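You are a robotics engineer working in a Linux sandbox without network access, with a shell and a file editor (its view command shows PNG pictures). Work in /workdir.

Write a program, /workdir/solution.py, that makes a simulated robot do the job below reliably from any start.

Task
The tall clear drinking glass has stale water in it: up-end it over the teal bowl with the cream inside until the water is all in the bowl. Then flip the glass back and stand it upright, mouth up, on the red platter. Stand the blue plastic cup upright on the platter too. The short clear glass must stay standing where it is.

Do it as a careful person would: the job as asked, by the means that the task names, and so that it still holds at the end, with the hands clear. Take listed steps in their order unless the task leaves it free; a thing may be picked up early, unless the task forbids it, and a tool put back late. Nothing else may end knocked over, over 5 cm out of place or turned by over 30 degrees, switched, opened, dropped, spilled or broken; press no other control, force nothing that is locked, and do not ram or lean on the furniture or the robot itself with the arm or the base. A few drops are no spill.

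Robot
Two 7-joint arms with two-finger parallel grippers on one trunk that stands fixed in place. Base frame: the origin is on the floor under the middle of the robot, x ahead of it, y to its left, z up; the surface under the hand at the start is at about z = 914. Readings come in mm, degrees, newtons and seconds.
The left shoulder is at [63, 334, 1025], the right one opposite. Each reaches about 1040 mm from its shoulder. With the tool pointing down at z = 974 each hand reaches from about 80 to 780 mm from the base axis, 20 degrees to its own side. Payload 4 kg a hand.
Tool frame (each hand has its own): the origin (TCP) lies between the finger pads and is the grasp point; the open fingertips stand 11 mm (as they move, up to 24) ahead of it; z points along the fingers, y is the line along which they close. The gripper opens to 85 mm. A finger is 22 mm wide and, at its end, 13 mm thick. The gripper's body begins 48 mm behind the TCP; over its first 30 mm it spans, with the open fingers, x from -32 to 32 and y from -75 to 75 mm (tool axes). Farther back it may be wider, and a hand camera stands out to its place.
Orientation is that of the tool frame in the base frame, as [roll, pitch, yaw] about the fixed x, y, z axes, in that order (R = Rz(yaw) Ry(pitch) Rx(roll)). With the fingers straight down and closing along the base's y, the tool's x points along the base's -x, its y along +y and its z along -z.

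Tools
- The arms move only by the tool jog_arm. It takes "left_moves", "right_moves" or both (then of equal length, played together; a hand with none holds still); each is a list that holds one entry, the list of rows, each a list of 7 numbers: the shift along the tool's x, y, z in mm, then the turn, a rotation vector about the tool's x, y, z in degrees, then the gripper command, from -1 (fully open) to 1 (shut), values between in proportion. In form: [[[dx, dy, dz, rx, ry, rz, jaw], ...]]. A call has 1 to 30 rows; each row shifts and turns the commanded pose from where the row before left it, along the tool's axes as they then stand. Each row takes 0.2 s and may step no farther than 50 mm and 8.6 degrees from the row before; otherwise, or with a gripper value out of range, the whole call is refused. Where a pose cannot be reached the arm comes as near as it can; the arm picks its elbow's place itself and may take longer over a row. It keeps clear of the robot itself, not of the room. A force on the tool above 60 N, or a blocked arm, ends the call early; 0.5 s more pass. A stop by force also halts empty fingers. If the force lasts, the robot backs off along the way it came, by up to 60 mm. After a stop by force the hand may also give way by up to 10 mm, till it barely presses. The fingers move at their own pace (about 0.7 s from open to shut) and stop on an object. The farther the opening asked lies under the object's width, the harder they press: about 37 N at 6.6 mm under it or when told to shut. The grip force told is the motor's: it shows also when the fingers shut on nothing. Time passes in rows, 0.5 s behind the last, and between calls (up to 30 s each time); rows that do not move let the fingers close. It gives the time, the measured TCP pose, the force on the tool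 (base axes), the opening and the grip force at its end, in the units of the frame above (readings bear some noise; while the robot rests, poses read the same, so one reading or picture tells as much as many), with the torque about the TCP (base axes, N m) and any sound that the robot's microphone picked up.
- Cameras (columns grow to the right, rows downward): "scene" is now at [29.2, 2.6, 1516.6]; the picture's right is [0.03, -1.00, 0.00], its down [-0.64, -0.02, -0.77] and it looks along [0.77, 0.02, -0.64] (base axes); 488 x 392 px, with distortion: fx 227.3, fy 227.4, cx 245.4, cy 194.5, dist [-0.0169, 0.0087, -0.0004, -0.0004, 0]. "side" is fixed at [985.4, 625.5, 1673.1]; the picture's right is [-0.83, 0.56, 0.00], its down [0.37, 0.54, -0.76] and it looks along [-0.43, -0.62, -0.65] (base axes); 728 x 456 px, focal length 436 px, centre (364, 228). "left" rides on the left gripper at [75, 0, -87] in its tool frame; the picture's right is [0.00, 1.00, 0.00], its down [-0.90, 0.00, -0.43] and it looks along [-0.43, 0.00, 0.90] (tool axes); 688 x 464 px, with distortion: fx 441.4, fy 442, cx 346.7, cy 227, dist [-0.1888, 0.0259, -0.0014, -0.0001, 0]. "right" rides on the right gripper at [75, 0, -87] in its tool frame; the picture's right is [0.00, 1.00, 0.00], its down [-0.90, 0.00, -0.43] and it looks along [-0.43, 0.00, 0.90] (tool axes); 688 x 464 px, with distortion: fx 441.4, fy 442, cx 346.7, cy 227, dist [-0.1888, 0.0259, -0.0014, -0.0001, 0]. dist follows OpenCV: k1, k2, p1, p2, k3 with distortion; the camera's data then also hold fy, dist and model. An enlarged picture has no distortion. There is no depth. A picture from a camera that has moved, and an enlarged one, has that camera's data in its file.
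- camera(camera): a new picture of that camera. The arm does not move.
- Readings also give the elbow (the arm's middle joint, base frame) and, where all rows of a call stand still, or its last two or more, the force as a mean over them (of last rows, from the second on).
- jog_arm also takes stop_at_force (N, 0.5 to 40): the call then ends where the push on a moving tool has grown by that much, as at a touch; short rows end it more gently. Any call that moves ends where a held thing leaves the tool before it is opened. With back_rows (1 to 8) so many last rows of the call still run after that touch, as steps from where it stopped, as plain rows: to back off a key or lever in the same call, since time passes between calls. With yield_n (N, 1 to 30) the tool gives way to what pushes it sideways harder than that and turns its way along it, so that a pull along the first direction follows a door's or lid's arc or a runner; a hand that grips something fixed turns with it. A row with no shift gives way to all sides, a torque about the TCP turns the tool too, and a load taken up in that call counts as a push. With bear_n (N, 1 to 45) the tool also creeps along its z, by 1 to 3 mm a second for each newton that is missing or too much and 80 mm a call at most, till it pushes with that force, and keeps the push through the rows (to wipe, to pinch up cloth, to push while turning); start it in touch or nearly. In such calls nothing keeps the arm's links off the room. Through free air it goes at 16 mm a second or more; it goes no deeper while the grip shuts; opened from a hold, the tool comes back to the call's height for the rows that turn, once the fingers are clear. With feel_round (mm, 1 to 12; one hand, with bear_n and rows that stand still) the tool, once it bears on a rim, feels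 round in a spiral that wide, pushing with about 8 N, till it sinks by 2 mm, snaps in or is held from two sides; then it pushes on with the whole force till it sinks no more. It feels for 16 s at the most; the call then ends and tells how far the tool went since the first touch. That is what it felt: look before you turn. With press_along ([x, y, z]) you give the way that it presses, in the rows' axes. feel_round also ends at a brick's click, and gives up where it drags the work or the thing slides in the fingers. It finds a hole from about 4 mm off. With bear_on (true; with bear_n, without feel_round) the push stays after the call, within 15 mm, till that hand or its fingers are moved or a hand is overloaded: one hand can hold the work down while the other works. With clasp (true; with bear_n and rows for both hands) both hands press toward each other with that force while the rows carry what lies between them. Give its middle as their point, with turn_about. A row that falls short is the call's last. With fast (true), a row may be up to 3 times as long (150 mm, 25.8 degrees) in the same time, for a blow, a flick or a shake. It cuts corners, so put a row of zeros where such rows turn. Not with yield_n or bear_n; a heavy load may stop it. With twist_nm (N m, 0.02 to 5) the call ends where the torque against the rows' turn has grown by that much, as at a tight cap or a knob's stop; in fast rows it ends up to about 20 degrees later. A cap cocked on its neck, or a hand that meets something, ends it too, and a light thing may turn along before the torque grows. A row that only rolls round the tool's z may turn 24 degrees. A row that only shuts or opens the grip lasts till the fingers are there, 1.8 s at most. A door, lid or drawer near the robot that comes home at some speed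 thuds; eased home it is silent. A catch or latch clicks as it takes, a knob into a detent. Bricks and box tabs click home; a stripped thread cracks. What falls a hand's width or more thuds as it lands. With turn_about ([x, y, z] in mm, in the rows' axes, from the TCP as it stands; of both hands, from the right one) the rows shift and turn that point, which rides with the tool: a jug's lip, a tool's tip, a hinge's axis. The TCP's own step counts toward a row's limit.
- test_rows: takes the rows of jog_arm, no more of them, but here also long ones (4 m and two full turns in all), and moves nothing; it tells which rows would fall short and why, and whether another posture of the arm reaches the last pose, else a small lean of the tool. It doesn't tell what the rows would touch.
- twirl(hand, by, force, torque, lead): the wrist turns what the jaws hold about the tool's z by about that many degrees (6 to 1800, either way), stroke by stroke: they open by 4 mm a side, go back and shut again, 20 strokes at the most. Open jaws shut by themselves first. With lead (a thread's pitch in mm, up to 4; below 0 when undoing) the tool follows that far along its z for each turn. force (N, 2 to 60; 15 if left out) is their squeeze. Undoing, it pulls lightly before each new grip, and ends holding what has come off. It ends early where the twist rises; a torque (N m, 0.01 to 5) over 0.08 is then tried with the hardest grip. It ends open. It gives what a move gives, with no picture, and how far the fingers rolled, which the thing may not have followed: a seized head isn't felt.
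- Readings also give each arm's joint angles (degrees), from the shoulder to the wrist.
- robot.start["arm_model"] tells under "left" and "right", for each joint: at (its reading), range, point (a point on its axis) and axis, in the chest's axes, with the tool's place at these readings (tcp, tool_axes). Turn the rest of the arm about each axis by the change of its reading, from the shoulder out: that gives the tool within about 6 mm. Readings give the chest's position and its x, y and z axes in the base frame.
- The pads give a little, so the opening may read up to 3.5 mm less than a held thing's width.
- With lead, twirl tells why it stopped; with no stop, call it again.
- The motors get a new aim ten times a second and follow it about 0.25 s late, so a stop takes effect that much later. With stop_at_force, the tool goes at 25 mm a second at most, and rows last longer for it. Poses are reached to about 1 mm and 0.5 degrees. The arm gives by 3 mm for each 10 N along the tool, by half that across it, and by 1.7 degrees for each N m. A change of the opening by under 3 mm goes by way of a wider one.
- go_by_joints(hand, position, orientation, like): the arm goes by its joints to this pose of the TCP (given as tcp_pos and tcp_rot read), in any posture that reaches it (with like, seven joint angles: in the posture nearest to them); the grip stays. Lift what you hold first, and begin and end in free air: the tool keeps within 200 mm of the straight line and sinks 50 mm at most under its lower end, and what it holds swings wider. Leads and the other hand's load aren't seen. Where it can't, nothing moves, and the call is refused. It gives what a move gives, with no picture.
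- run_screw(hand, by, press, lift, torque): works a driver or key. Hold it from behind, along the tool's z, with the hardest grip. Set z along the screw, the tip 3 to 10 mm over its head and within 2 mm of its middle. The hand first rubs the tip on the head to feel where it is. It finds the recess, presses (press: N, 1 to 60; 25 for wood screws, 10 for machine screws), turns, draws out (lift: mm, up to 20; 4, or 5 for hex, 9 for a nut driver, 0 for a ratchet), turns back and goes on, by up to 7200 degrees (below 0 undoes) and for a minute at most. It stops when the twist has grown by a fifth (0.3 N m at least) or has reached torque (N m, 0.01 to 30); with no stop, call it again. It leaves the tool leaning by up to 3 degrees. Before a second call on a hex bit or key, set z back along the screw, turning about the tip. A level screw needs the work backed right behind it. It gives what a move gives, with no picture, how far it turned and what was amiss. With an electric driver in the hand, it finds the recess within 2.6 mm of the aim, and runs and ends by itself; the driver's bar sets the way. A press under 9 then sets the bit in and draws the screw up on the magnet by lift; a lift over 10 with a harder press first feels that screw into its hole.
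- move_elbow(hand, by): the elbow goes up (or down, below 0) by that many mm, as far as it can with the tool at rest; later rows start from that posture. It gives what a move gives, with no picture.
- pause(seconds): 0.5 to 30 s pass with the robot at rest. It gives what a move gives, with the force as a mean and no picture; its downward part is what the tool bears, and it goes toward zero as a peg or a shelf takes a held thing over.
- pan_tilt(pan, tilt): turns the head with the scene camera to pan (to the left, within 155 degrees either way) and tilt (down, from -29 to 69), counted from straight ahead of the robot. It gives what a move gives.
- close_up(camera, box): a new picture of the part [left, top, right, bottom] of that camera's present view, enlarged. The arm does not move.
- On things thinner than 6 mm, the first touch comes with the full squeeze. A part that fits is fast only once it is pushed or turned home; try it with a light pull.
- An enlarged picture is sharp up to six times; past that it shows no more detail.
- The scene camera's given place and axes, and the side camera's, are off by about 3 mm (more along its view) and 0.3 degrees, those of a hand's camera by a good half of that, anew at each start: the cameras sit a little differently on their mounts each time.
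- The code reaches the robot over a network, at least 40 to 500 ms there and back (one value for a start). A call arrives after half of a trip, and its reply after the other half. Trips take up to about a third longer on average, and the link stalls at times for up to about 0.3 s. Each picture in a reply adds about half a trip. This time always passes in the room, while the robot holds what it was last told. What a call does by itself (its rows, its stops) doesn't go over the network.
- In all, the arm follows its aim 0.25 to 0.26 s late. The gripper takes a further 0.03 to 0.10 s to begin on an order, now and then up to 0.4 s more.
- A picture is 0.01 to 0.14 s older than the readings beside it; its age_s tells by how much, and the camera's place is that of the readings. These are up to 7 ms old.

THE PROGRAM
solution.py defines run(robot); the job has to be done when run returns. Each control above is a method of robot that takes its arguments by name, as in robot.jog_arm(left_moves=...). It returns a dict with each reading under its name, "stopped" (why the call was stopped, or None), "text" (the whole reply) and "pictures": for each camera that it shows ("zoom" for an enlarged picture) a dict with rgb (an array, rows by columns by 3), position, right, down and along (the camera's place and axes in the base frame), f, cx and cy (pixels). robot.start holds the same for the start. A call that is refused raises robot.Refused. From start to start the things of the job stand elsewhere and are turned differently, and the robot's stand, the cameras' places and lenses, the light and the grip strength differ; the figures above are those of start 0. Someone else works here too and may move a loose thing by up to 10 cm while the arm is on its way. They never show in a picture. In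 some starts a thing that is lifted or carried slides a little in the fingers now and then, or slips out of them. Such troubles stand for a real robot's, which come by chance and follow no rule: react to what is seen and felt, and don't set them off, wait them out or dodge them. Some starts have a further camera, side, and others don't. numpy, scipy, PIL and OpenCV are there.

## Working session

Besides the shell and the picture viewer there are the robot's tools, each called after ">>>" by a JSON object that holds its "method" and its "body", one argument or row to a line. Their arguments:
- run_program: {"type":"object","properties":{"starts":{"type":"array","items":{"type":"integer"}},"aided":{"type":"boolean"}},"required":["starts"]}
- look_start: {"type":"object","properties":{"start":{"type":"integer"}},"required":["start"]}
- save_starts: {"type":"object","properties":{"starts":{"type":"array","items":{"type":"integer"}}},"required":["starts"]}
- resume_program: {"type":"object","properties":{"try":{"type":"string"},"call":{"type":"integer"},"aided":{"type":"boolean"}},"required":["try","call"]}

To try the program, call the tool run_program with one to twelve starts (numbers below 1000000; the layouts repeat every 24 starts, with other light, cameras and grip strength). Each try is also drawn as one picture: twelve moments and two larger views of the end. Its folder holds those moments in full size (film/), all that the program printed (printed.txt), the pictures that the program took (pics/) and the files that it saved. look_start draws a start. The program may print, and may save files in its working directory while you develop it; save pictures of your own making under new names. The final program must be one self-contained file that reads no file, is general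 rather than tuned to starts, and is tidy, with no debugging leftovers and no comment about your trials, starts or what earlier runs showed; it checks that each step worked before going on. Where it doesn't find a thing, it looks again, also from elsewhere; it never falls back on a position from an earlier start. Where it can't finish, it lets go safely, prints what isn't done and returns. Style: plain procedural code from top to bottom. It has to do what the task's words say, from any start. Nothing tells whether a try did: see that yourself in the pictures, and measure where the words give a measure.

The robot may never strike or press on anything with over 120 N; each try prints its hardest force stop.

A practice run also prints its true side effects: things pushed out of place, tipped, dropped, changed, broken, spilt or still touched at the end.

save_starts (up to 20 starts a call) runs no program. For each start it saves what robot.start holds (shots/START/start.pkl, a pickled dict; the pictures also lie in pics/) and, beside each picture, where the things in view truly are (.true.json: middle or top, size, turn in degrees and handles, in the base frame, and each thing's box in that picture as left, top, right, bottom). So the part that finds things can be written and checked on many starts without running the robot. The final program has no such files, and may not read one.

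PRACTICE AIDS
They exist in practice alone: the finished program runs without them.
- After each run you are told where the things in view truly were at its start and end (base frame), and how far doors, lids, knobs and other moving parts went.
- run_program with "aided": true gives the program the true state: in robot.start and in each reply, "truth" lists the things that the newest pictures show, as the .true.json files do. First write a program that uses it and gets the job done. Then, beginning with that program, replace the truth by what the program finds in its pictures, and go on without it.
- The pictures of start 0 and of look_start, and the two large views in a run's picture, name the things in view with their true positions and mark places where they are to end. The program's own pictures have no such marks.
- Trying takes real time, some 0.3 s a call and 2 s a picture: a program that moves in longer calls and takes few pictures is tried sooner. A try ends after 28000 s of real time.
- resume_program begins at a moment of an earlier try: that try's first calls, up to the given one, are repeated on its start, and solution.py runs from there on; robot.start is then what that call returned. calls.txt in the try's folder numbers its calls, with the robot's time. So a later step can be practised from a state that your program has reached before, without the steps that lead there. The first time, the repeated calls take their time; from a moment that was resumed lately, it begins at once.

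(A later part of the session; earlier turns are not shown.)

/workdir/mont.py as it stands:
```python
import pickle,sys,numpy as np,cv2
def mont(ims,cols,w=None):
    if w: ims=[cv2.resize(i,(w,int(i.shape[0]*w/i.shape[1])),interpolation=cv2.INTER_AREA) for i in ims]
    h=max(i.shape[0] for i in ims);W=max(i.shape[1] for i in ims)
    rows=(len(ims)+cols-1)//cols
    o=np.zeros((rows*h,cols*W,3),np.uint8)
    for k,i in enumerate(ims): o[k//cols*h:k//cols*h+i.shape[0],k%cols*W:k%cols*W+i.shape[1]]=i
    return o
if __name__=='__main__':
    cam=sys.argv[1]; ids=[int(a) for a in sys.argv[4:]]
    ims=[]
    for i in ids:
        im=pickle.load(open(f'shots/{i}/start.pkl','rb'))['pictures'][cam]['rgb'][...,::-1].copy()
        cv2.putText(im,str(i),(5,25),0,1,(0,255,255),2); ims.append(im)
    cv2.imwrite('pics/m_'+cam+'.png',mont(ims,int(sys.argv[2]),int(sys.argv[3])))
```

View /workdir/pics/m_scene.png

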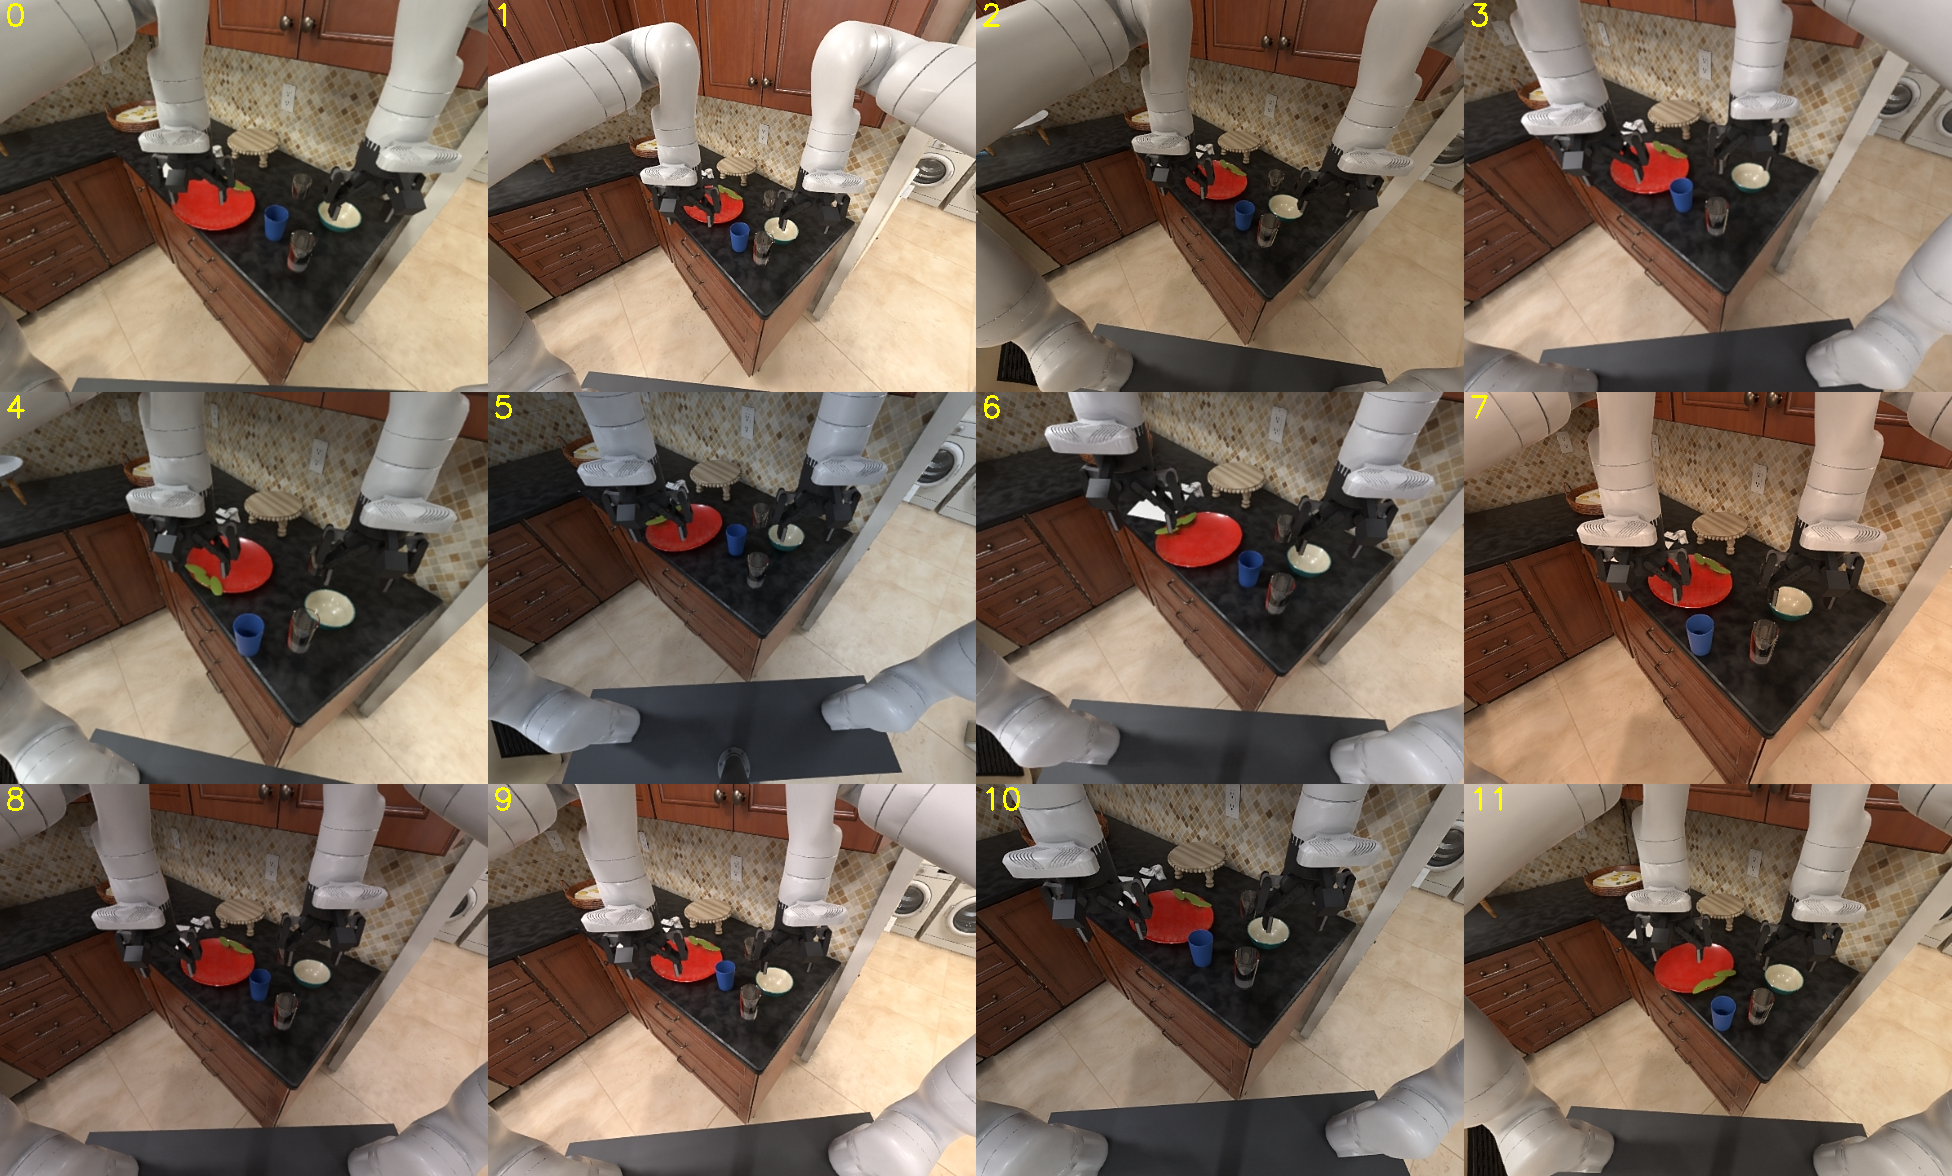

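View /workdir/pics/m_right.png

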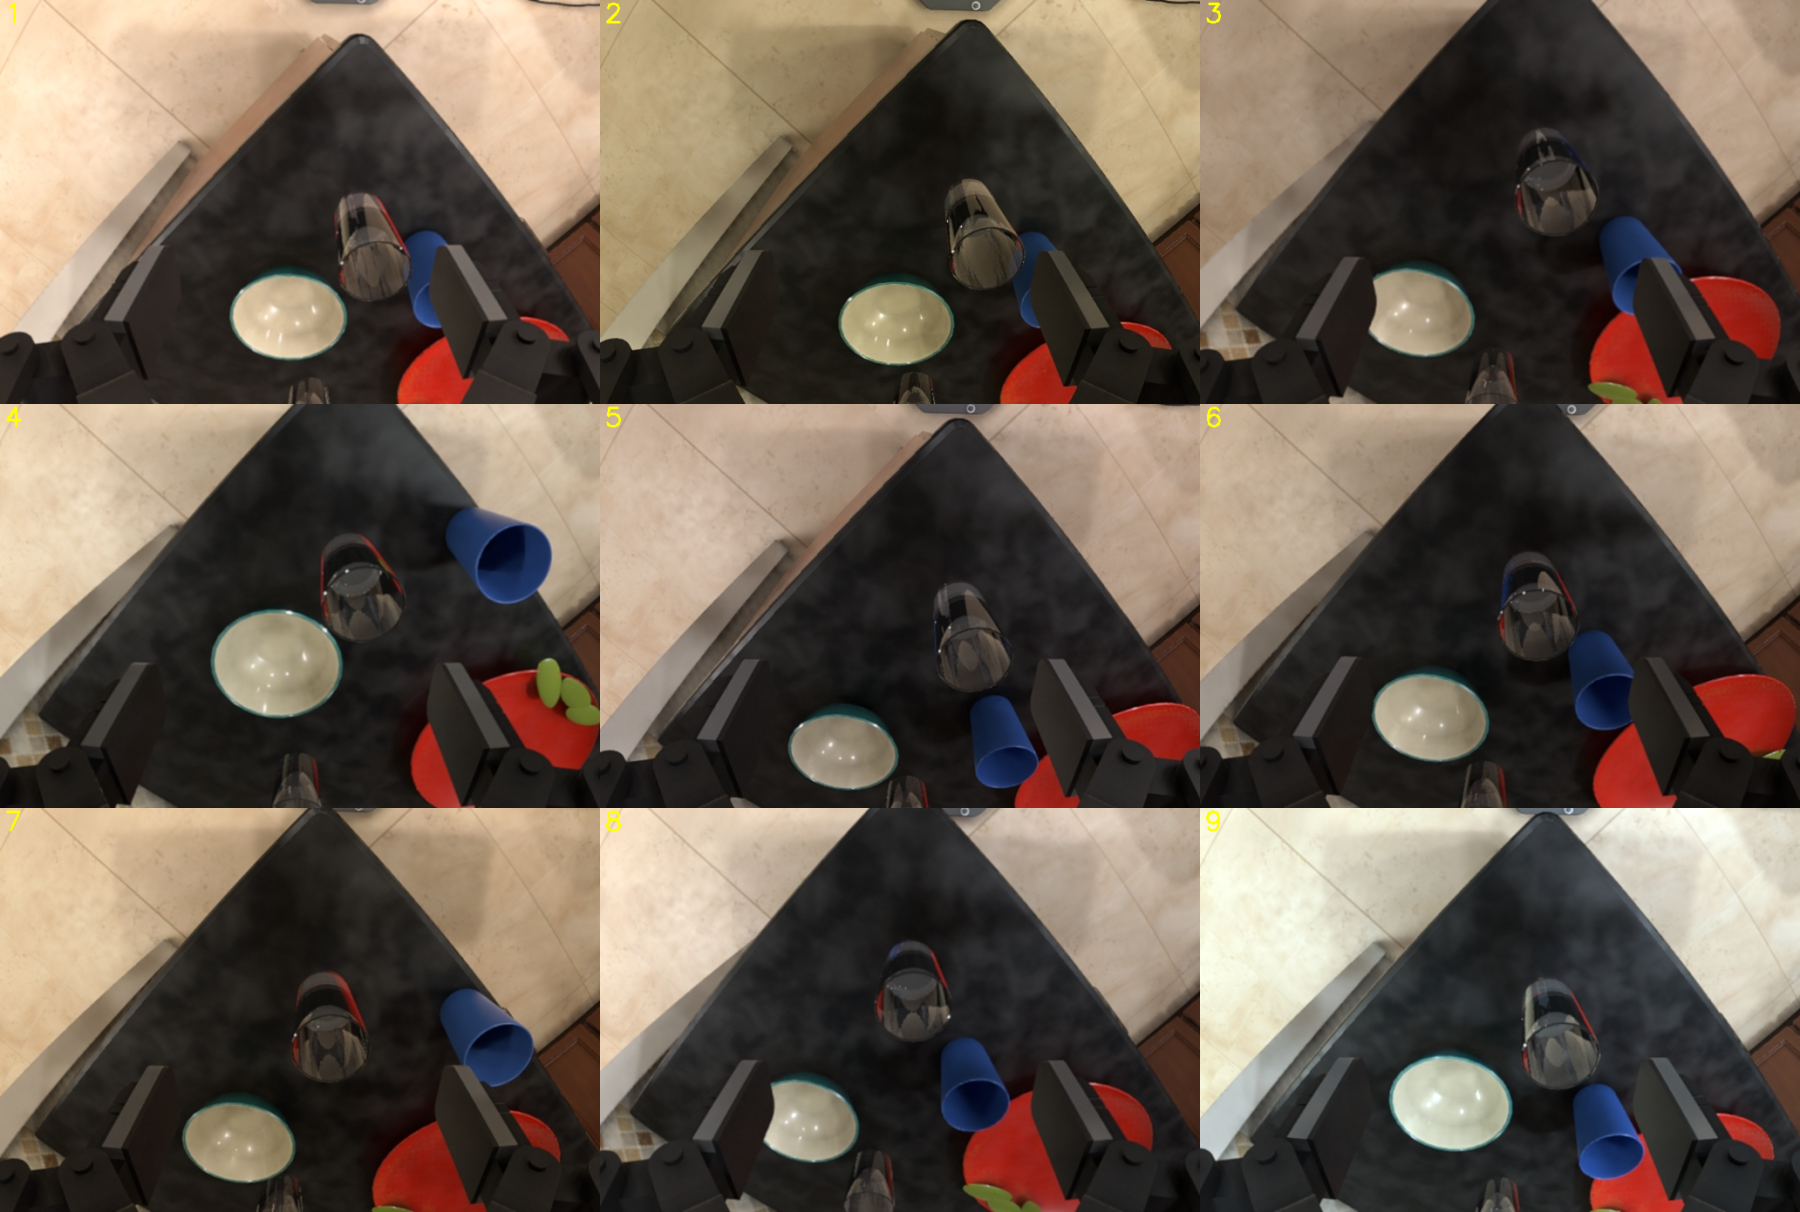

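View /workdir/pics/m_side.png

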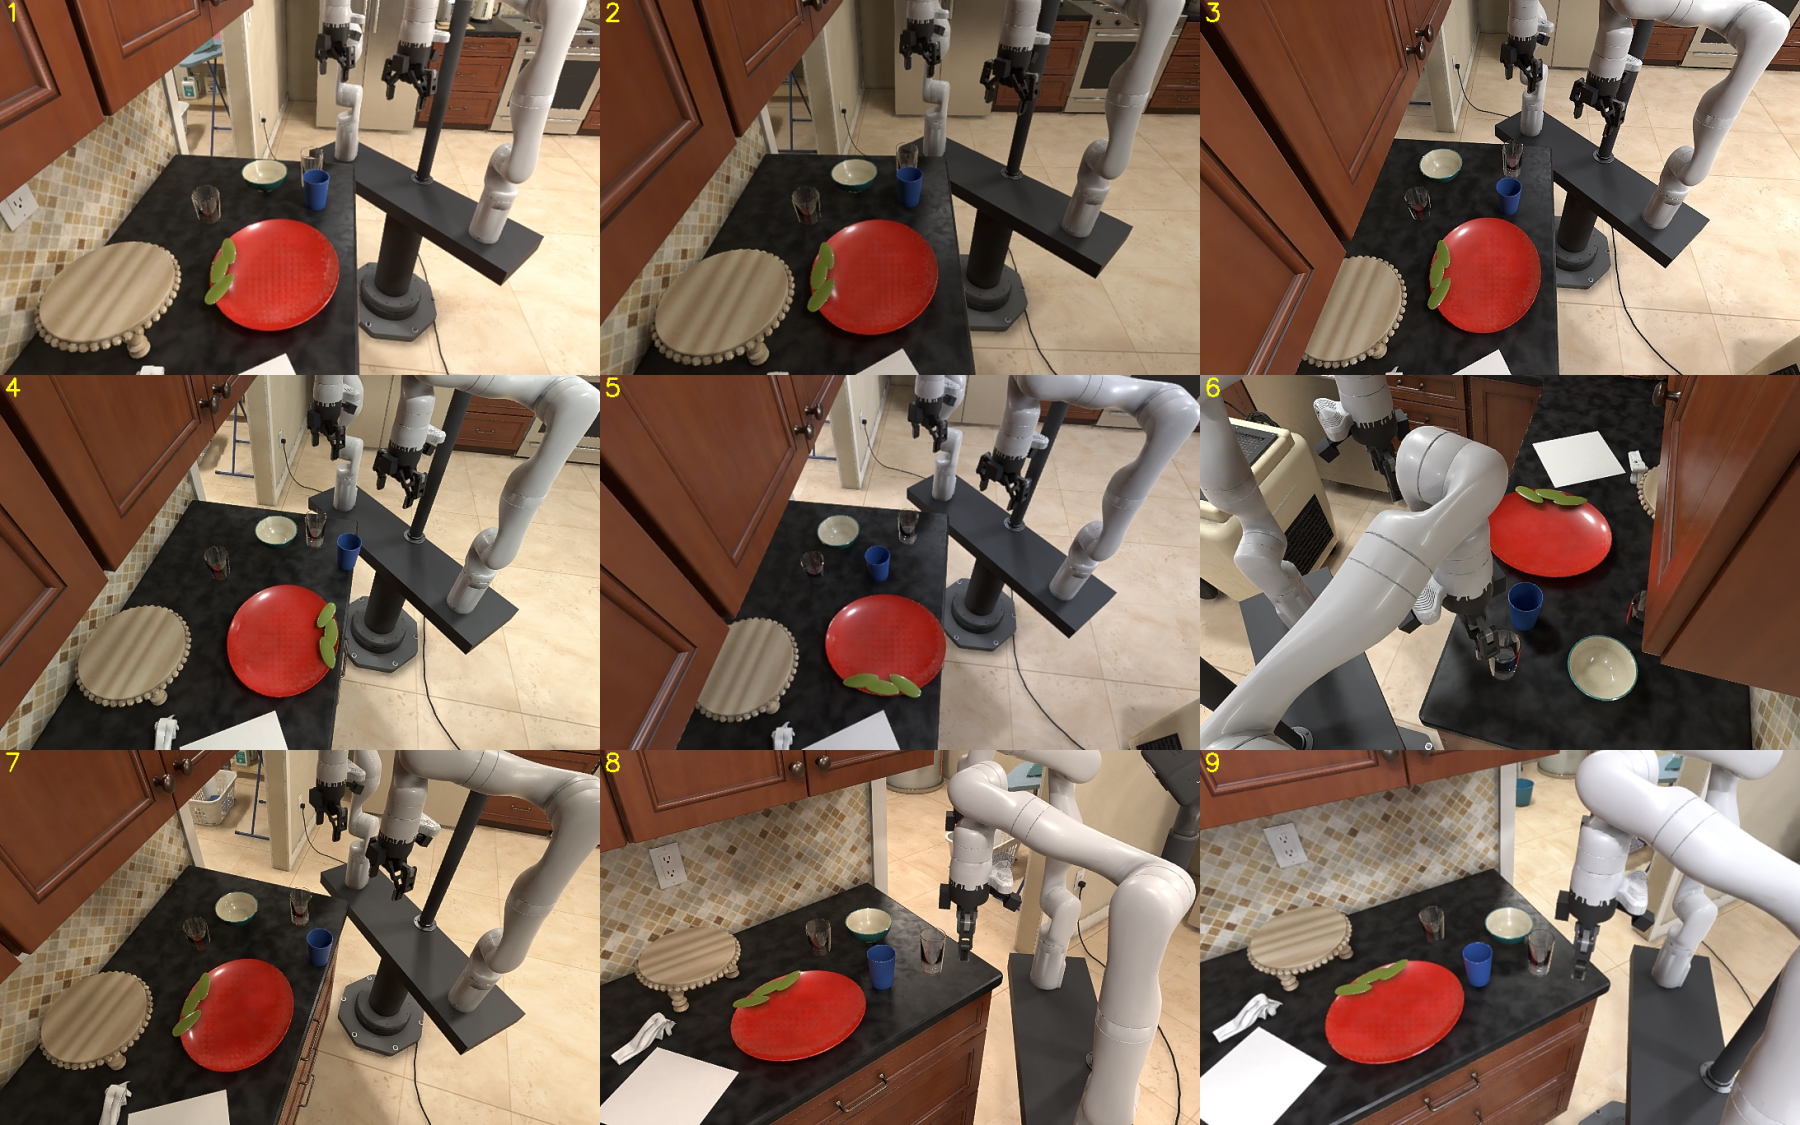

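```bash
mkdir -p /workdir/dev; cd /workdir; cat > dev/base.py <<'E'
import time, pickle
import numpy as np, cv2
from scipy.spatial.transform import Rotation as Rot
np.set_printoptions(precision=1, suppress=True, linewidth=200)

def pose(r, hand):
    return np.array(r[hand+'_tcp_pos'],float), Rot.from_euler('xyz', r[hand+'_tcp_rot'], degrees=True).as_matrix()
def frame(heading, pitch, roll=0):
    h,p=np.radians([heading,pitch])
    z=np.array([np.cos(h)*np.cos(p),np.sin(h)*np.cos(p),-np.sin(p)])
    x=np.array([np.cos(h)*np.sin(p),np.sin(h)*np.sin(p),np.cos(p)])
    return np.column_stack([x,np.cross(z,x),z])@Rot.from_euler('z',roll,degrees=True).as_matrix()
def euler(R): return Rot.from_matrix(R).as_euler('xyz',degrees=True).tolist()
def project(pic, pts):
    d=np.asarray(pts,float)-np.asarray(pic['position'])
    z=d@np.asarray(pic['along']); x=d@np.asarray(pic['right'])/z; y=d@np.asarray(pic['down'])/z
    k1,k2,p1,p2,k3=pic.get('dist',np.zeros(5))
    r2=x*x+y*y; g=1+k1*r2+k2*r2**2+k3*r2**3
    return np.stack([pic['cx']+pic['f']*(x*g+2*p1*x*y+p2*(r2+2*x*x)), pic['cy']+pic.get('fy',pic['f'])*(y*g+p1*(r2+2*y*y)+2*p2*x*y)],-1)
def rays(pic, uv):
    K=np.array([[pic['f'],0,pic['cx']],[0,pic.get('fy',pic['f']),pic['cy']],[0,0,1.]])
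    n=cv2.undistortPointsIter(np.asarray(uv,float).reshape(-1,1,2),K,np.asarray(pic.get('dist',np.zeros(5)),float),None,None,(3,30,1e-6)).reshape(-1,2)
    return n[:,:1]*np.asarray(pic['right'])+n[:,1:]*np.asarray(pic['down'])+np.asarray(pic['along'])
def on_plane(pic, uv, z):
    d=rays(pic,uv); o=np.asarray(pic['position'])
    return o+d*((z-o[2])/d[:,2:])
def rows_to(p0,R0,p1,R1,jaw,step=40,turn=8):
    w=Rot.from_matrix(R0.T@R1).as_rotvec(degrees=True)
    n=int(max(1,np.ceil(np.linalg.norm(p1-p0)/step),np.ceil(np.linalg.norm(w)/turn)))
    rows=[];R=R0
    for i in range(n):
        rows.append([*(R.T@(p1-p0)/n),*(w/n),jaw]); R=R@Rot.from_rotvec(w/n,degrees=True).as_matrix()
    return [[float(v) for v in r] for r in rows]
def zoom(robot,cam,pic,centre,half):
    c=project(pic,centre); s=half*pic['f']/((np.asarray(centre)-pic['position'])@pic['along'])
    H,W=pic['rgb'].shape[:2]
    return robot.close_up(camera=cam,box=[int(max(0,c[0]-s)),int(max(0,c[1]-s)),int(min(W,c[0]+s)),int(min(H,c[1]+s))])
E
cat > dev/e1.py <<'E'
def run(robot):
    s=robot.start
    T={t['name']:t for t in s['truth']}
    print(s['truth'])
    def show(tag,r,t0):
        print(tag, 'real %.1f'%(time.time()-t0), {k:(v['rgb'].shape,v['f']) for k,v in r['pictures'].items()}); print(r['text']); print([k for k in r])
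    t0=time.time(); r=robot.camera(camera='scene'); show('cam',r,t0); sc=r['pictures']['scene']
    t0=time.time(); r=zoom(robot,'scene',sc,T['water glass']['centre'],90); show('zoom',r,t0); print({k:v for k,v in r['pictures']['zoom'].items() if k!='rgb'})
    r=zoom(robot,'scene',sc,T['plastic cup']['centre'],90)
    r=zoom(robot,'right',s['pictures']['right'],T['water glass']['centre'],90)
    p,R=pose(s,'right'); pl,Rl=pose(s,'left')
    a=rows_to(p,R,np.array([250,-480,1250.]),R,-1)
    t0=time.time(); r=robot.jog_arm(right_moves=[a]); show('jog',r,t0)
    print(robot.test_rows(left_moves=[rows_to(pl,Rl,np.array([250,480,1250.]),Rl,-1)])['text'])
    print(robot.test_rows(left_moves=[[[0,0,-1000,0,0,0,-1]]]))
    r=robot.jog_arm(left_moves=[rows_to(pl,Rl,np.array([250,480,1250.]),Rl,-1)])
    t0=time.time(); r=robot.pan_tilt(pan=0,tilt=45); show('pan',r,t0)
    sc=robot.camera(camera='scene')['pictures']['scene']
    r=zoom(robot,'scene',sc,[600,0,950],400)
    r=zoom(robot,'scene',sc,T['short glass']['centre'],90)
    r=zoom(robot,'scene',sc,T['red platter']['centre'],190)
    r=zoom(robot,'scene',sc,T['soup bowl']['centre'],110)
    robot.pan_tilt(pan=-15,tilt=15)
    sc=robot.camera(camera='scene')['pictures']['scene']
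    robot.close_up(camera='scene',box=[100,80,400,330])
    robot.pan_tilt(pan=0,tilt=45)
    t0=time.time(); r=robot.go_by_joints(hand='left',position=[400,-50,1200],orientation=euler(frame(-45,10))); show('gbj',r,t0)
    robot.camera(camera='scene'); robot.camera(camera='side'); robot.camera(camera='left')
E
cat dev/base.py dev/e1.py > solution.py
```

```text
(no output)
```

>>> {"method": "run_program", "body": {
  "starts": [0],
  "aided": true
}}

```text
start 0: the program ran to its end; ended at 29 s after 22 calls; force stops 0; side effects: none; picture: runs/003_start0/film.png
truly, at the start (base frame, mm): water glass middle [417.0, -134.0, 974.0], turned -135.0 degrees; soup bowl middle [586.0, -295.0, 944.0], turned 26.0 degrees; red platter middle [671.0, 149.0, 933.0], turned -127.0 degrees; plastic cup middle [534.0, -74.0, 964.0], turned -140.0 degrees; short glass middle [742.0, -191.0, 957.0], turned -135.0 degrees
truly, at the end (base frame, mm): water glass middle [417.0, -134.0, 974.0], turned -135.0 degrees; soup bowl middle [586.0, -295.0, 944.0], turned 26.0 degrees; red platter middle [671.0, 149.0, 933.0], turned -127.0 degrees; plastic cup middle [534.0, -74.0, 964.0], turned -140.0 degrees; short glass middle [742.0, -191.0, 957.0], turned -135.0 degrees
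964.0], 'size': [74.0, 72.0, 100.0], 'yaw': -140.0, 'tilt': 0, 'foot_top_z': [914.0, 1014.0]}, {'name': 'short glass', 'centre': [742.0, -191.0, 957.0], 'size': [72.0, 72.0, 85.0], 'yaw': -135.0, 'tilt': 0, 'foot_top_z': [914.0, 999.0]}], 'pictures': {}}
pan real 2.4 {}
t: 10.6
left_tcp_pos: [257.0, 454.7, 1246.8]
left_tcp_rot: [180.0, 0.0, 180.0]
left_contact_force: [-0.6, -0.4, -0.2]
left_ft_torque: [-0.02, -0.02, 0.0]
left_opening: 85.6
left_grip_force: 0.0
left_joint angles: [60.0, -24.8, 48.4, 77.9, 20.7, 117.6, 175.5]
left_elbow: [-18.7, 483.0, 1409.9]
right_tcp_pos: [257.3, -453.8, 1247.4]
right_tcp_rot: [180.0, 0.0, 180.0]
right_contact_force: [0.5, -0.2, 1.0]
right_ft_torque: [-0.04, -0.02, 0.0]
right_opening: 85.3
right_grip_force: 0.0
right_joint angles: [59.9, -24.6, 48.3, 77.8, 20.5, 117.6, 175.6]
right_elbow: [-19.4, -482.4, 1410.3]
chest position: [-0.1, -0.1, 1024.7]
chest axes: [[1.0, 0.0, 0.0], [0.0, 1.0, 0.0], [0.0, 0.0, 1.0]]
head pan, tilt: [0.1, 45.0]
['stopped', 'text', 't', 'left_tcp_pos', 'left_tcp_rot', 'left_contact_force', 'left_ft_torque', 'left_opening', 'left_grip_force', 'left_joint angles', 'left_elbow', 'right_tcp_pos', 'right_tcp_rot', 'right_contact_force', 'right_ft_torque', 'right_opening', 'right_grip_force', 'right_joint angles', 'right_elbow', 'chest position', 'chest axes', 'head pan, tilt', 'truth', 'pictures']
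gbj real 17.8 {}
t: 27.3
left_tcp_pos: [400.0, -49.9, 1200.0]
left_tcp_rot: [179.8, -80.2, -44.9]
left_contact_force: [0.8, -0.3, 0.5]
left_ft_torque: [-0.02, -0.02, -0.03]
left_opening: 85.6
left_grip_force: 0.0
left_joint angles: [64.1, -6.4, 10.7, 133.7, -17.7, -28.8, 15.4]
left_elbow: [47.4, 375.0, 1442.7]
right_tcp_pos: [257.5, -453.7, 1247.4]
right_tcp_rot: [180.0, 0.0, 180.0]
right_contact_force: [0.7, 0.5, 0.4]
right_ft_torque: [-0.01, -0.01, -0.03]
right_opening: 85.3
right_grip_force: 0.0
right_joint angles: [59.9, -24.6, 48.4, 77.8, 20.5, 117.5, 175.6]
right_elbow: [-19.4, -482.4, 1410.3]
chest position: [-0.1, -0.1, 1024.7]
chest axes: [[1.0, 0.0, 0.0], [0.0, 1.0, 0.0], [0.0, 0.0, 1.0]]
head pan, tilt: [0.0, 45.1]
['stopped', 'text', 't', 'left_tcp_pos', 'left_tcp_rot', 'left_contact_force', 'left_ft_torque', 'left_opening', 'left_grip_force', 'left_joint angles', 'left_elbow', 'right_tcp_pos', 'right_tcp_rot', 'right_contact_force', 'right_ft_torque', 'right_opening', 'right_grip_force', 'right_joint angles', 'right_elbow', 'chest position', 'chest axes', 'head pan, tilt', 'truth', 'pictures']
```

```bash
cd /workdir/runs/003_start0; ls . pics film; cat calls.txt | cut -c1-200; grep -v '^\(left_\|right_\|chest\|head\|\[.stopped\)' printed.txt | cut -c1-600
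```

```text
.:
calls.txt
film
film.png
pics
printed.txt
solution.py

film:
00_0s.png
01_0s.png
02_0s.png
03_6s.png
04_11s.png
05_11s.png
06_11s.png
07_16s.png
08_27s.png
09_28s.png
10_28s.png
11_29s.png

pics:
000_left.json
000_left.png
000_right.json
000_right.png
000_scene.json
000_scene.png
000_side.json
000_side.png
001_scene.json
001_scene.png
002_zoom.json
002_zoom.png
003_zoom.json
003_zoom.png
004_zoom.json
004_zoom.png
012_scene.json
012_scene.png
013_zoom.json
013_zoom.png
014_zoom.json
014_zoom.png
015_zoom.json
015_zoom.png
016_zoom.json
016_zoom.png
018_scene.json
018_scene.png
019_zoom.json
019_zoom.png
023_scene.json
023_scene.png
024_side.json
024_side.png
025_left.json
025_left.png
1 0.2 s camera
2 0.8 s close_up
3 1.4 s close_up
4 2.1 s close_up
5 5.0 s jog_arm
6 5.4 s test_rows
7 5.8 s test_rows
8 9.2 s jog_arm
9 10.6 s pan_tilt
10 11.0 s camera
11 11.6 s close_up
12 12.1 s close_up
13 12.7 s close_up
14 13.3 s close_up
15 15.2 s pan_tilt
16 15.6 s camera
17 16.2 s close_up
18 18.2 s pan_tilt
19 27.3 s go_by_joints
20 27.7 s camera
21 28.2 s camera
22 28.9 s camera
[{'name': 'water glass', 'centre': [417.0, -134.0, 974.0], 'size': [68.0, 68.0, 120.0], 'yaw': -135.0, 'tilt': 0, 'foot_top_z': [914.0, 1034.0]}, {'name': 'soup bowl', 'centre': [586.0, -295.0, 944.0], 'size': [140.0, 133.0, 59.0], 'yaw': 26.0, 'tilt': 0, 'foot_top_z': [914.0, 973.0]}, {'name': 'red platter', 'centre': [671.0, 149.0, 933.0], 'size': [330.0, 283.0, 38.0], 'yaw': -127.0, 'tilt': 0, 'foot_top_z': [914.0, 952.0]}, {'name': 'plastic cup', 'centre': [534.0, -74.0, 964.0], 'size': [74.0, 72.0, 100.0], 'yaw': -140.0, 'tilt': 0, 'foot_top_z': [914.0, 1014.0]}, {'name': 'short glass', '
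cam real 2.4 {'scene': ((392, 488, 3), 227.3)}
taken
zoom real 2.5 {'zoom': ((392, 488, 3), 1381.6)}
6.08 times; it has an f, cx and cy of its own
{'position': array([  29.2,    2.6, 1516.6]), 'right': array([ 0., -1.,  0.]), 'down': array([-0.6, -0. , -0.8]), 'along': array([ 0.8,  0. , -0.6]), 'f': 1381.6, 'cx': -71.1, 'cy': -173.5, 'age_s': 0.027}
jog real 5.8 {}
t: 5.0
right hand out of reach, approached as far as the arm can: row 8 (row 8: joint 6, 7 at its end (1 is at the shoulder); short by 28.0 mm and 0.0 degrees)
right joints allow a turn about the tool's z of: [360.0, 0.0]
left hand would fall short: row 10 (row 10: joint 6, 7 at its end (1 is at the shoulder); short by 26.0 mm and 0.0 degrees; another posture of the arm reaches the last pose)
{'stopped': None, 'text': 'left hand would fall short: row 1 (row 1: joint 6 at its end (1 is at the shoulder); short by 951.0 mm and 0.0 degrees; no clear posture reaches the last pose from here)', 'left hand would fall short': 'row 1 (row 1: joint 6 at its end (1 is at the shoulder); short by 951.0 mm and 0.0 degrees; no clear posture reaches the last pose from here)', 'truth': [{'name': 'water glass', 'centre': [417.0, -134.0, 974.0], 'size': [68.0, 68.0, 120.0], 'yaw': -135.0, 'tilt': 0, 'foot_top_z': [914.0, 1034.0]}, {'name': 'soup bowl', 'centre': [586.0, -295.0, 944.0], 'size': [140.0,
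pan real 2.4 {}
t: 10.6
gbj real 17.8 {}
t: 27.3
```

View /workdir/runs/003_start0/film.png

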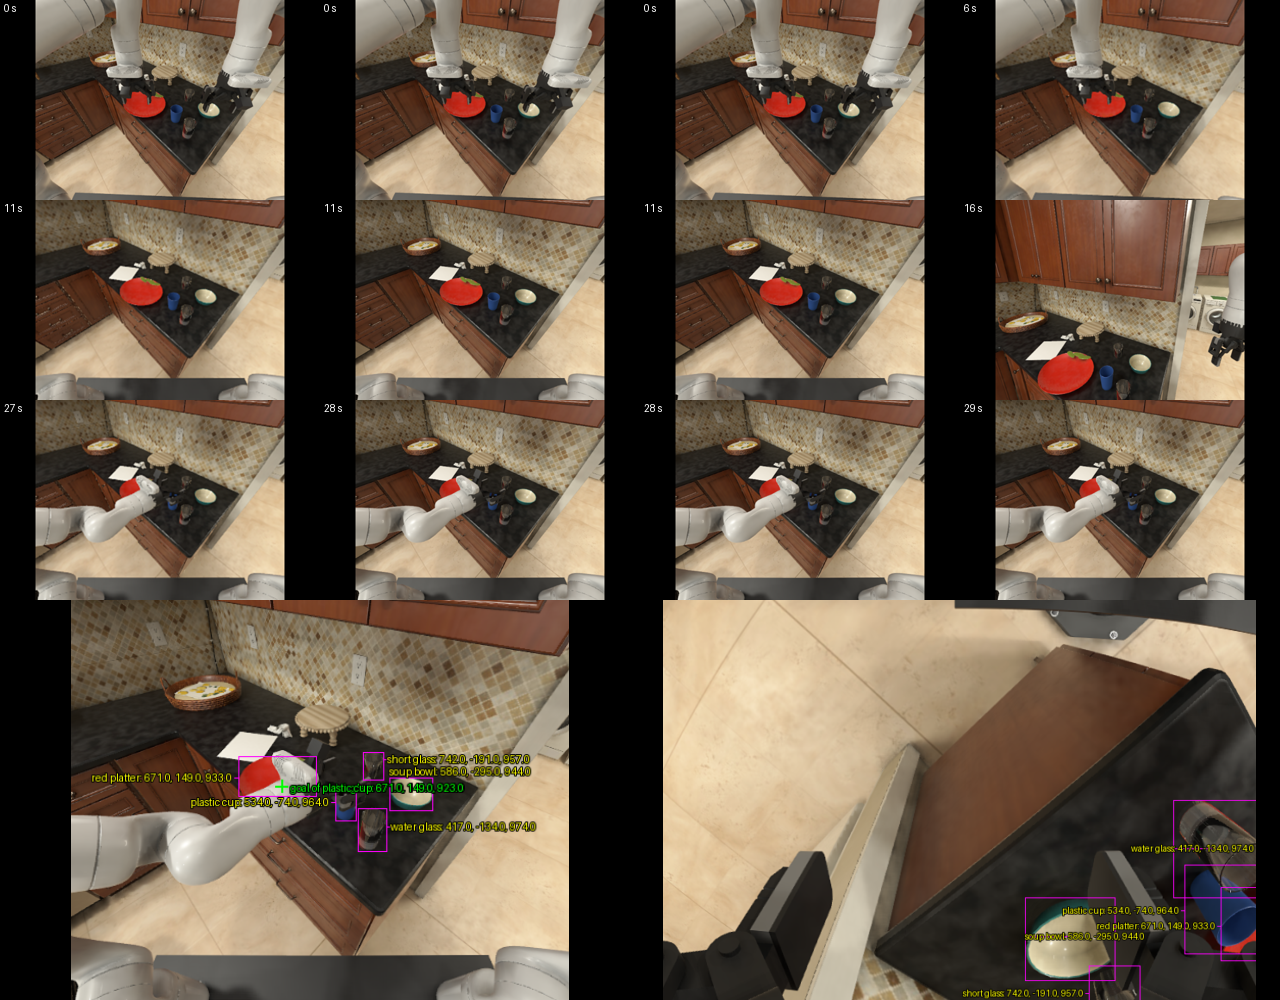

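```bash
cd /workdir; cat > mm.py <<'E'
import sys,cv2,os
from mont import mont
# mm.py cols width files...
ims=[]
for f in sys.argv[3:]:
    im=cv2.imread(f); 
    w=int(sys.argv[2]); im=cv2.resize(im,(w,int(im.shape[0]*w/im.shape[1])),interpolation=cv2.INTER_AREA if w<im.shape[1] else cv2.INTER_CUBIC)
    t=f.replace('runs/','').replace('/pics/',' ').replace('/film/',' ').replace('.png','')
    cv2.putText(im,t,(3,14),0,0.45,(0,255,255),1); ims.append(im)
cv2.imwrite('/workdir/pics/mm.png',mont(ims,int(sys.argv[1])))
E
cd runs/003_start0/pics; PYTHONPATH=/workdir python3 /workdir/mm.py 3 600 002_zoom.png 003_zoom.png 004_zoom.png 013_zoom.png 014_zoom.png 015_zoom.png 016_zoom.png 024_side.png 025_left.png
```

```text
Traceback (most recent call last):
  File "/workdir/mm.py", line 1, in <module>
    import sys,cv2,os
ModuleNotFoundError: No module named 'cv2'
```

View /workdir/pics/mm.png

```text
The path /workdir/pics/mm.png does not exist. Please provide a valid path.
```

```bash
cd /workdir; echo $PYTHONPATH; cd runs/003_start0/pics; python3 /workdir/mm.py 3 600 002_zoom.png 003_zoom.png 004_zoom.png 013_zoom.png 014_zoom.png 015_zoom.png 016_zoom.png 024_side.png 025_left.png
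```

```text
(no output)
```

View /workdir/pics/mm.png

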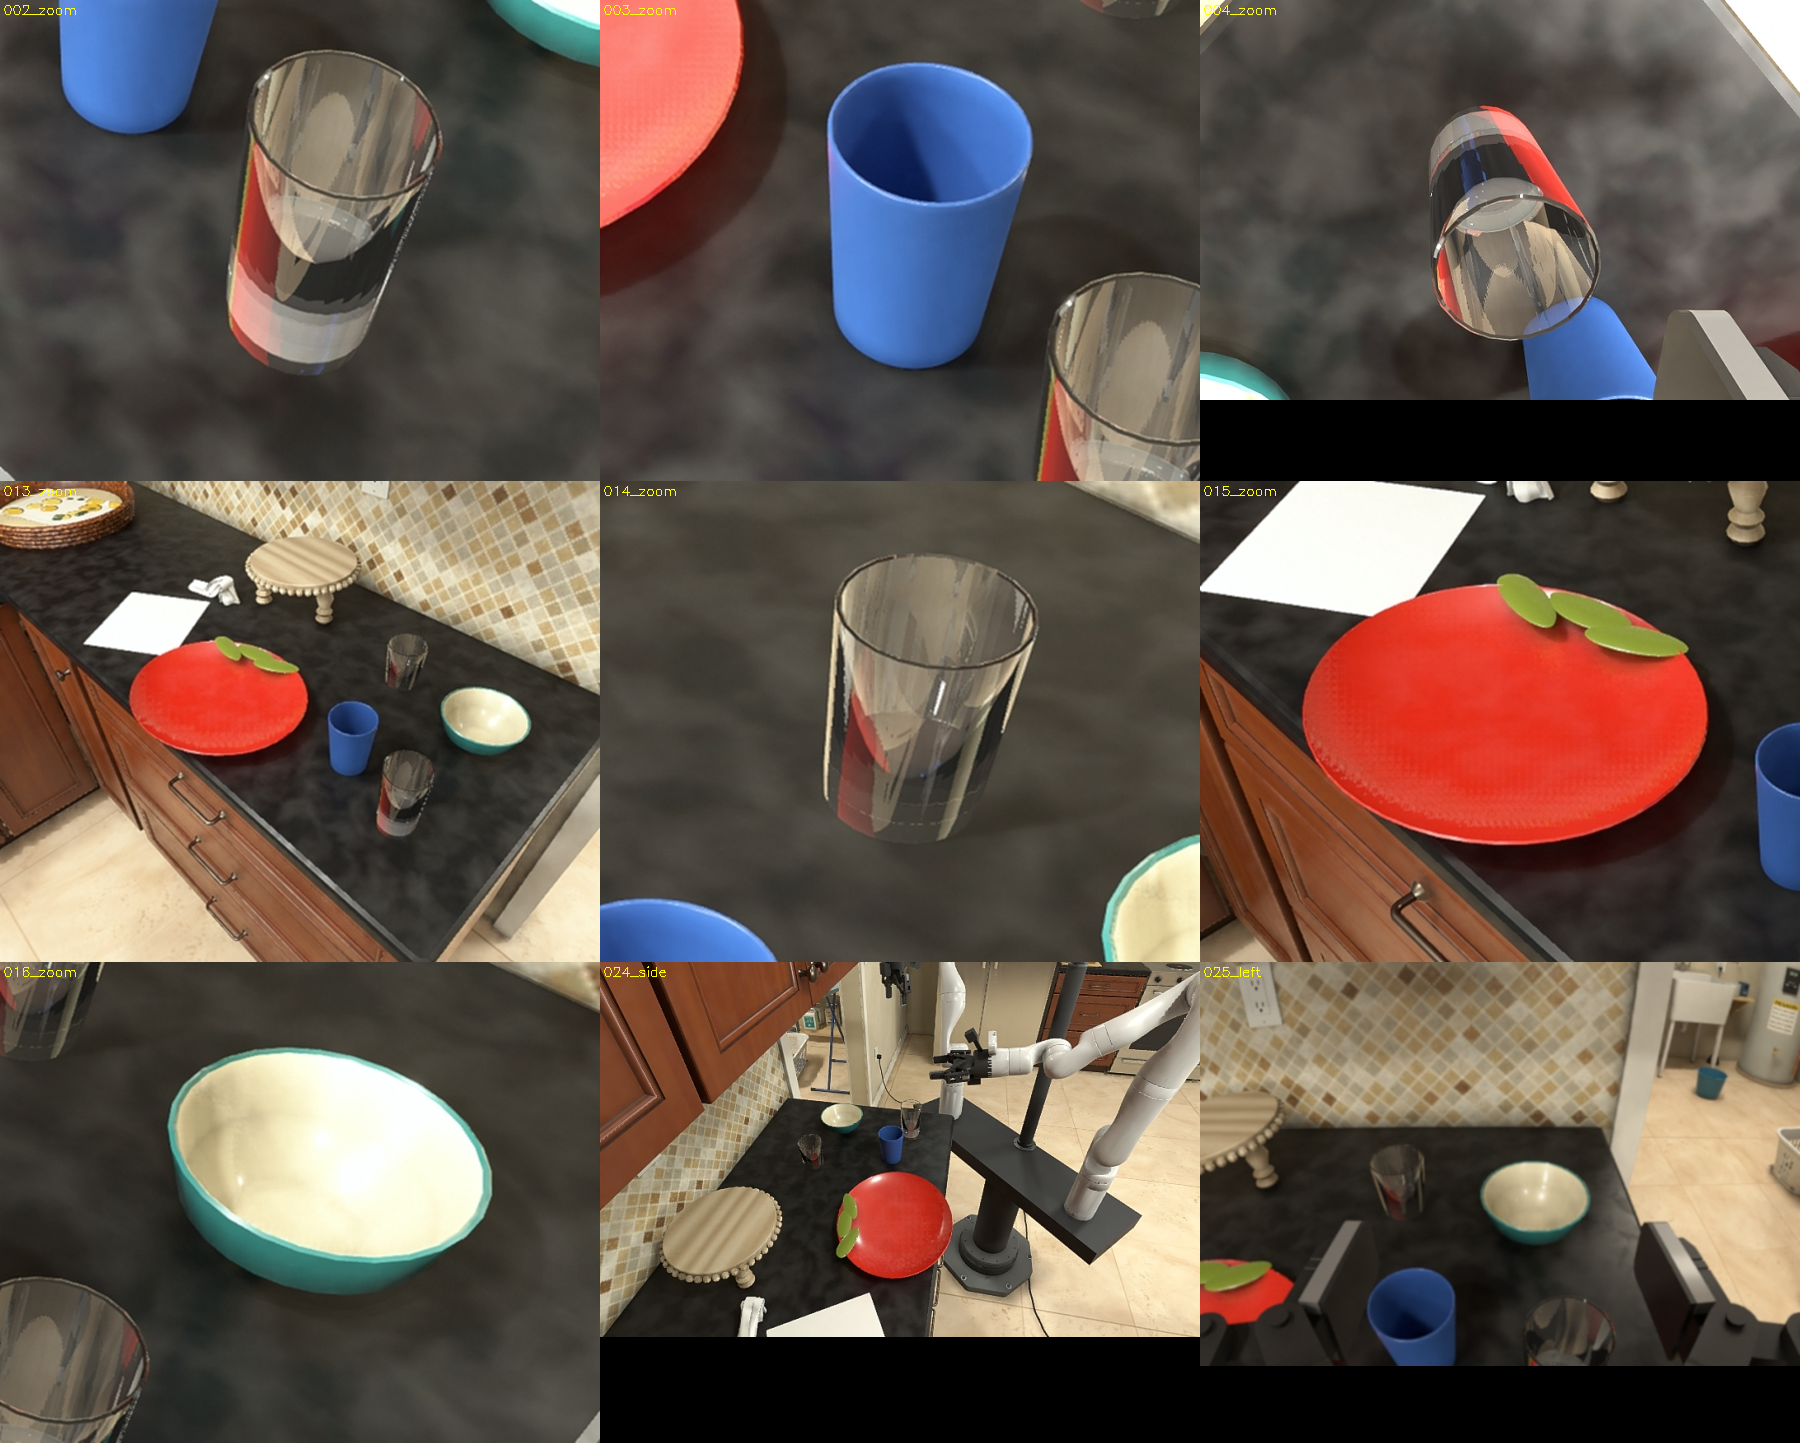

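```bash
cd /workdir; cat > dev/e2.py <<'E'
def run(robot):
    s=robot.start
    T={t['name']:t for t in s['truth']}
    def mv(r,hand,p1,R1,jaw,step=40,**k):
        p,R=pose(r,hand); a=rows_to(p,R,np.array(p1,float),R1,jaw,step)
        for i in range(0,len(a),30): r=robot.jog_arm(**{hand+'_moves':[a[i:i+30]]},**k)
        return r
    r=mv(s,'right',[270,-400,1250],pose(s,'right')[1],-1)
    # gripper outlines
    robot.pan_tilt(pan=0,tilt=30)
    for roll,jaw in ((0,-1),(0,-0.5),(90,-0.5)):
        R=frame(-90,0,0)@Rot.from_euler('z',roll,degrees=True).as_matrix()
        R=Rot.from_euler('y',-60,degrees=True).as_matrix()@R
        if jaw==-1: r=robot.go_by_joints(hand='left',position=[420,-80,1290],orientation=euler(R))
        else: r=mv(r,'left',[420,-80,1290],R,jaw)
        r=robot.pause(seconds=1)
        sc=robot.camera(camera='scene')['pictures']['scene']
        p,R=pose(r,'left')
        z=zoom(robot,'scene',sc,p-100*R[:,2],130)['pictures']['zoom']
        pickle.dump((z,sc,p,R,r['left_opening'],r['left_joint angles']),open(f'grip_{roll}_{jaw}.pkl','wb'))
    c=np.array(T['red platter']['centre']); a=np.radians(T['red platter']['yaw'])
    R=frame(-20,80)
    r=robot.go_by_joints(hand='left',position=[c[0]-60,c[1],1100],orientation=euler(R))
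    print(r['left_joint angles'])
    r=mv(r,'left',[c[0],c[1],1000],R,1)
    ex=np.array([np.cos(a),np.sin(a),0]); ey=np.array([-np.sin(a),np.cos(a),0])
    for u,v in [(0,0),(30,0),(55,0),(75,0),(90,0),(105,0),(120,0),(135,0),(-55,0),(-75,0),(-90,0),(-105,0),(0,30),(0,55),(0,75),(0,90),(0,-30),(0,-55),(0,-75),(0,-90),(0,-105),(0,-120)]:
        q=c+u*ex+v*ey
        r=mv(r,'left',[q[0],q[1],970],R,1)
        r=mv(r,'left',[q[0],q[1],935],R,1,step=2,stop_at_force=2)
        print(u,v,r['left_tcp_pos'],r['left_contact_force'],r['stopped'])
        r=mv(r,'left',[q[0],q[1],975],R,1)
    print(r['text'])
E
cat dev/base.py dev/e2.py > solution.py
```

```text
(no output)
```

>>> {"method": "run_program", "body": {
  "starts": [0],
  "aided": true
}}

```text
start 0: the program ran to its end; ended at 160 s after 82 calls; force stops 0; side effects: none; picture: runs/004_start0/film.png
truly, at the start (base frame, mm): water glass middle [417.0, -134.0, 974.0], turned -135.0 degrees; soup bowl middle [586.0, -295.0, 944.0], turned 26.0 degrees; red platter middle [671.0, 149.0, 933.0], turned -127.0 degrees; plastic cup middle [534.0, -74.0, 964.0], turned -140.0 degrees; short glass middle [742.0, -191.0, 957.0], turned -135.0 degrees
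truly, at the end (base frame, mm): water glass middle [417.0, -134.0, 974.0], turned -135.0 degrees; soup bowl middle [586.0, -295.0, 944.0], turned 26.0 degrees; red platter middle [671.0, 149.0, 933.0], turned -127.0 degrees; plastic cup middle [534.0, -74.0, 964.0], turned -140.0 degrees; short glass middle [742.0, -191.0, 957.0], turned -135.0 degrees; wide top drawer middle [707.0, 46.0, 758.0], slid to 0.0 (shut 0.0, open 453.0); paper towel middle [947.0, 340.0, 914.0]
truly, parts that move: wide top drawer slides from 0 (shut) to 453 (open) mm: 0 at the start, 0 to 0 on the way, 0 at the end; wide middle drawer slides from 0 (shut) to 453 (open) mm: 0 at the start, 0 to 0 on the way, 0 at the end
 pose now lies on the row's line, as far along as the tool got
0 75 [730.5, 103.7, 947.0] [0.4, -0.7, 0.5] stopped in row 14 (left hand): the force on the tool changed by as much as was asked; the commanded pose now lies on the row's line, as far along as the tool got
0 90 [742.7, 94.8, 970.9] [-0.4, -1.1, 0.1] stopped in row 2 (left hand): the force on the tool changed by as much as was asked; the commanded pose now lies on the row's line, as far along as the tool got
0 -30 [647.2, 167.3, 945.4] [0.9, 0.0, 0.5] stopped in row 15 (left hand): the force on the tool changed by as much as was asked; the commanded pose now lies on the row's line, as far along as the tool got
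0 -55 [626.1, 183.1, 945.3] [-0.6, 0.8, 1.4] stopped in row 14 (left hand): the force on the tool changed by as much as was asked; the commanded pose now lies on the row's line, as far along as the tool got
0 -75 [611.8, 192.4, 945.1] [0.2, -0.1, -0.3] stopped in row 15 (left hand): the force on the tool changed by as much as was asked; the commanded pose now lies on the row's line, as far along as the tool got
0 -90 [599.4, 203.1, 952.6] [0.0, 0.2, 0.7] stopped in row 11 (left hand): the force on the tool changed by as much as was asked; the commanded pose now lies on the row's line, as far along as the tool got
0 -105 [587.1, 211.9, 958.4] [-0.8, -0.9, 0.2] stopped in row 7 (left hand): the force on the tool changed by as much as was asked; the commanded pose now lies on the row's line, as far along as the tool got
0 -120 [576.1, 220.6, 968.6] [0.0, -0.6, 0.3] stopped in row 2 (left hand): the force on the tool changed by as much as was asked; the commanded pose now lies on the row's line, as far along as the tool got
t: 159.9
left_tcp_pos: [574.1, 221.7, 974.6]
left_tcp_rot: [179.9, -10.3, -19.9]
left_contact_force: [-0.2, 0.1, -0.8]
left_ft_torque: [0.04, 0.02, -0.03]
left_opening: 0.1
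left_grip_force: 29.9
left_joint angles: [19.9, 25.7, 13.8, 88.1, -9.7, 57.0, 16.5]
left_elbow: [236.2, 269.4, 1401.9]
right_tcp_pos: [270.6, -399.3, 1250.4]
right_tcp_rot: [180.0, 0.0, -180.0]
right_contact_force: [0.4, 0.3, 0.2]
right_ft_torque: [0.01, 0.01, 0.0]
right_opening: 85.3
right_grip_force: 0.0
right_joint angles: [50.4, -17.6, 41.6, 78.0, 12.8, 114.7, 175.3]
right_elbow: [-14.3, -430.7, 1427.3]
left joints allow a turn about the tool's z of: [210.0, -230.0]
chest position: [0.0, -0.1, 1024.7]
chest axes: [[1.0, 0.0, -0.0001], [0.0, 1.0, 0.0], [0.0001, 0.0, 1.0]]
head pan, tilt: [-0.1, 30.0]
```

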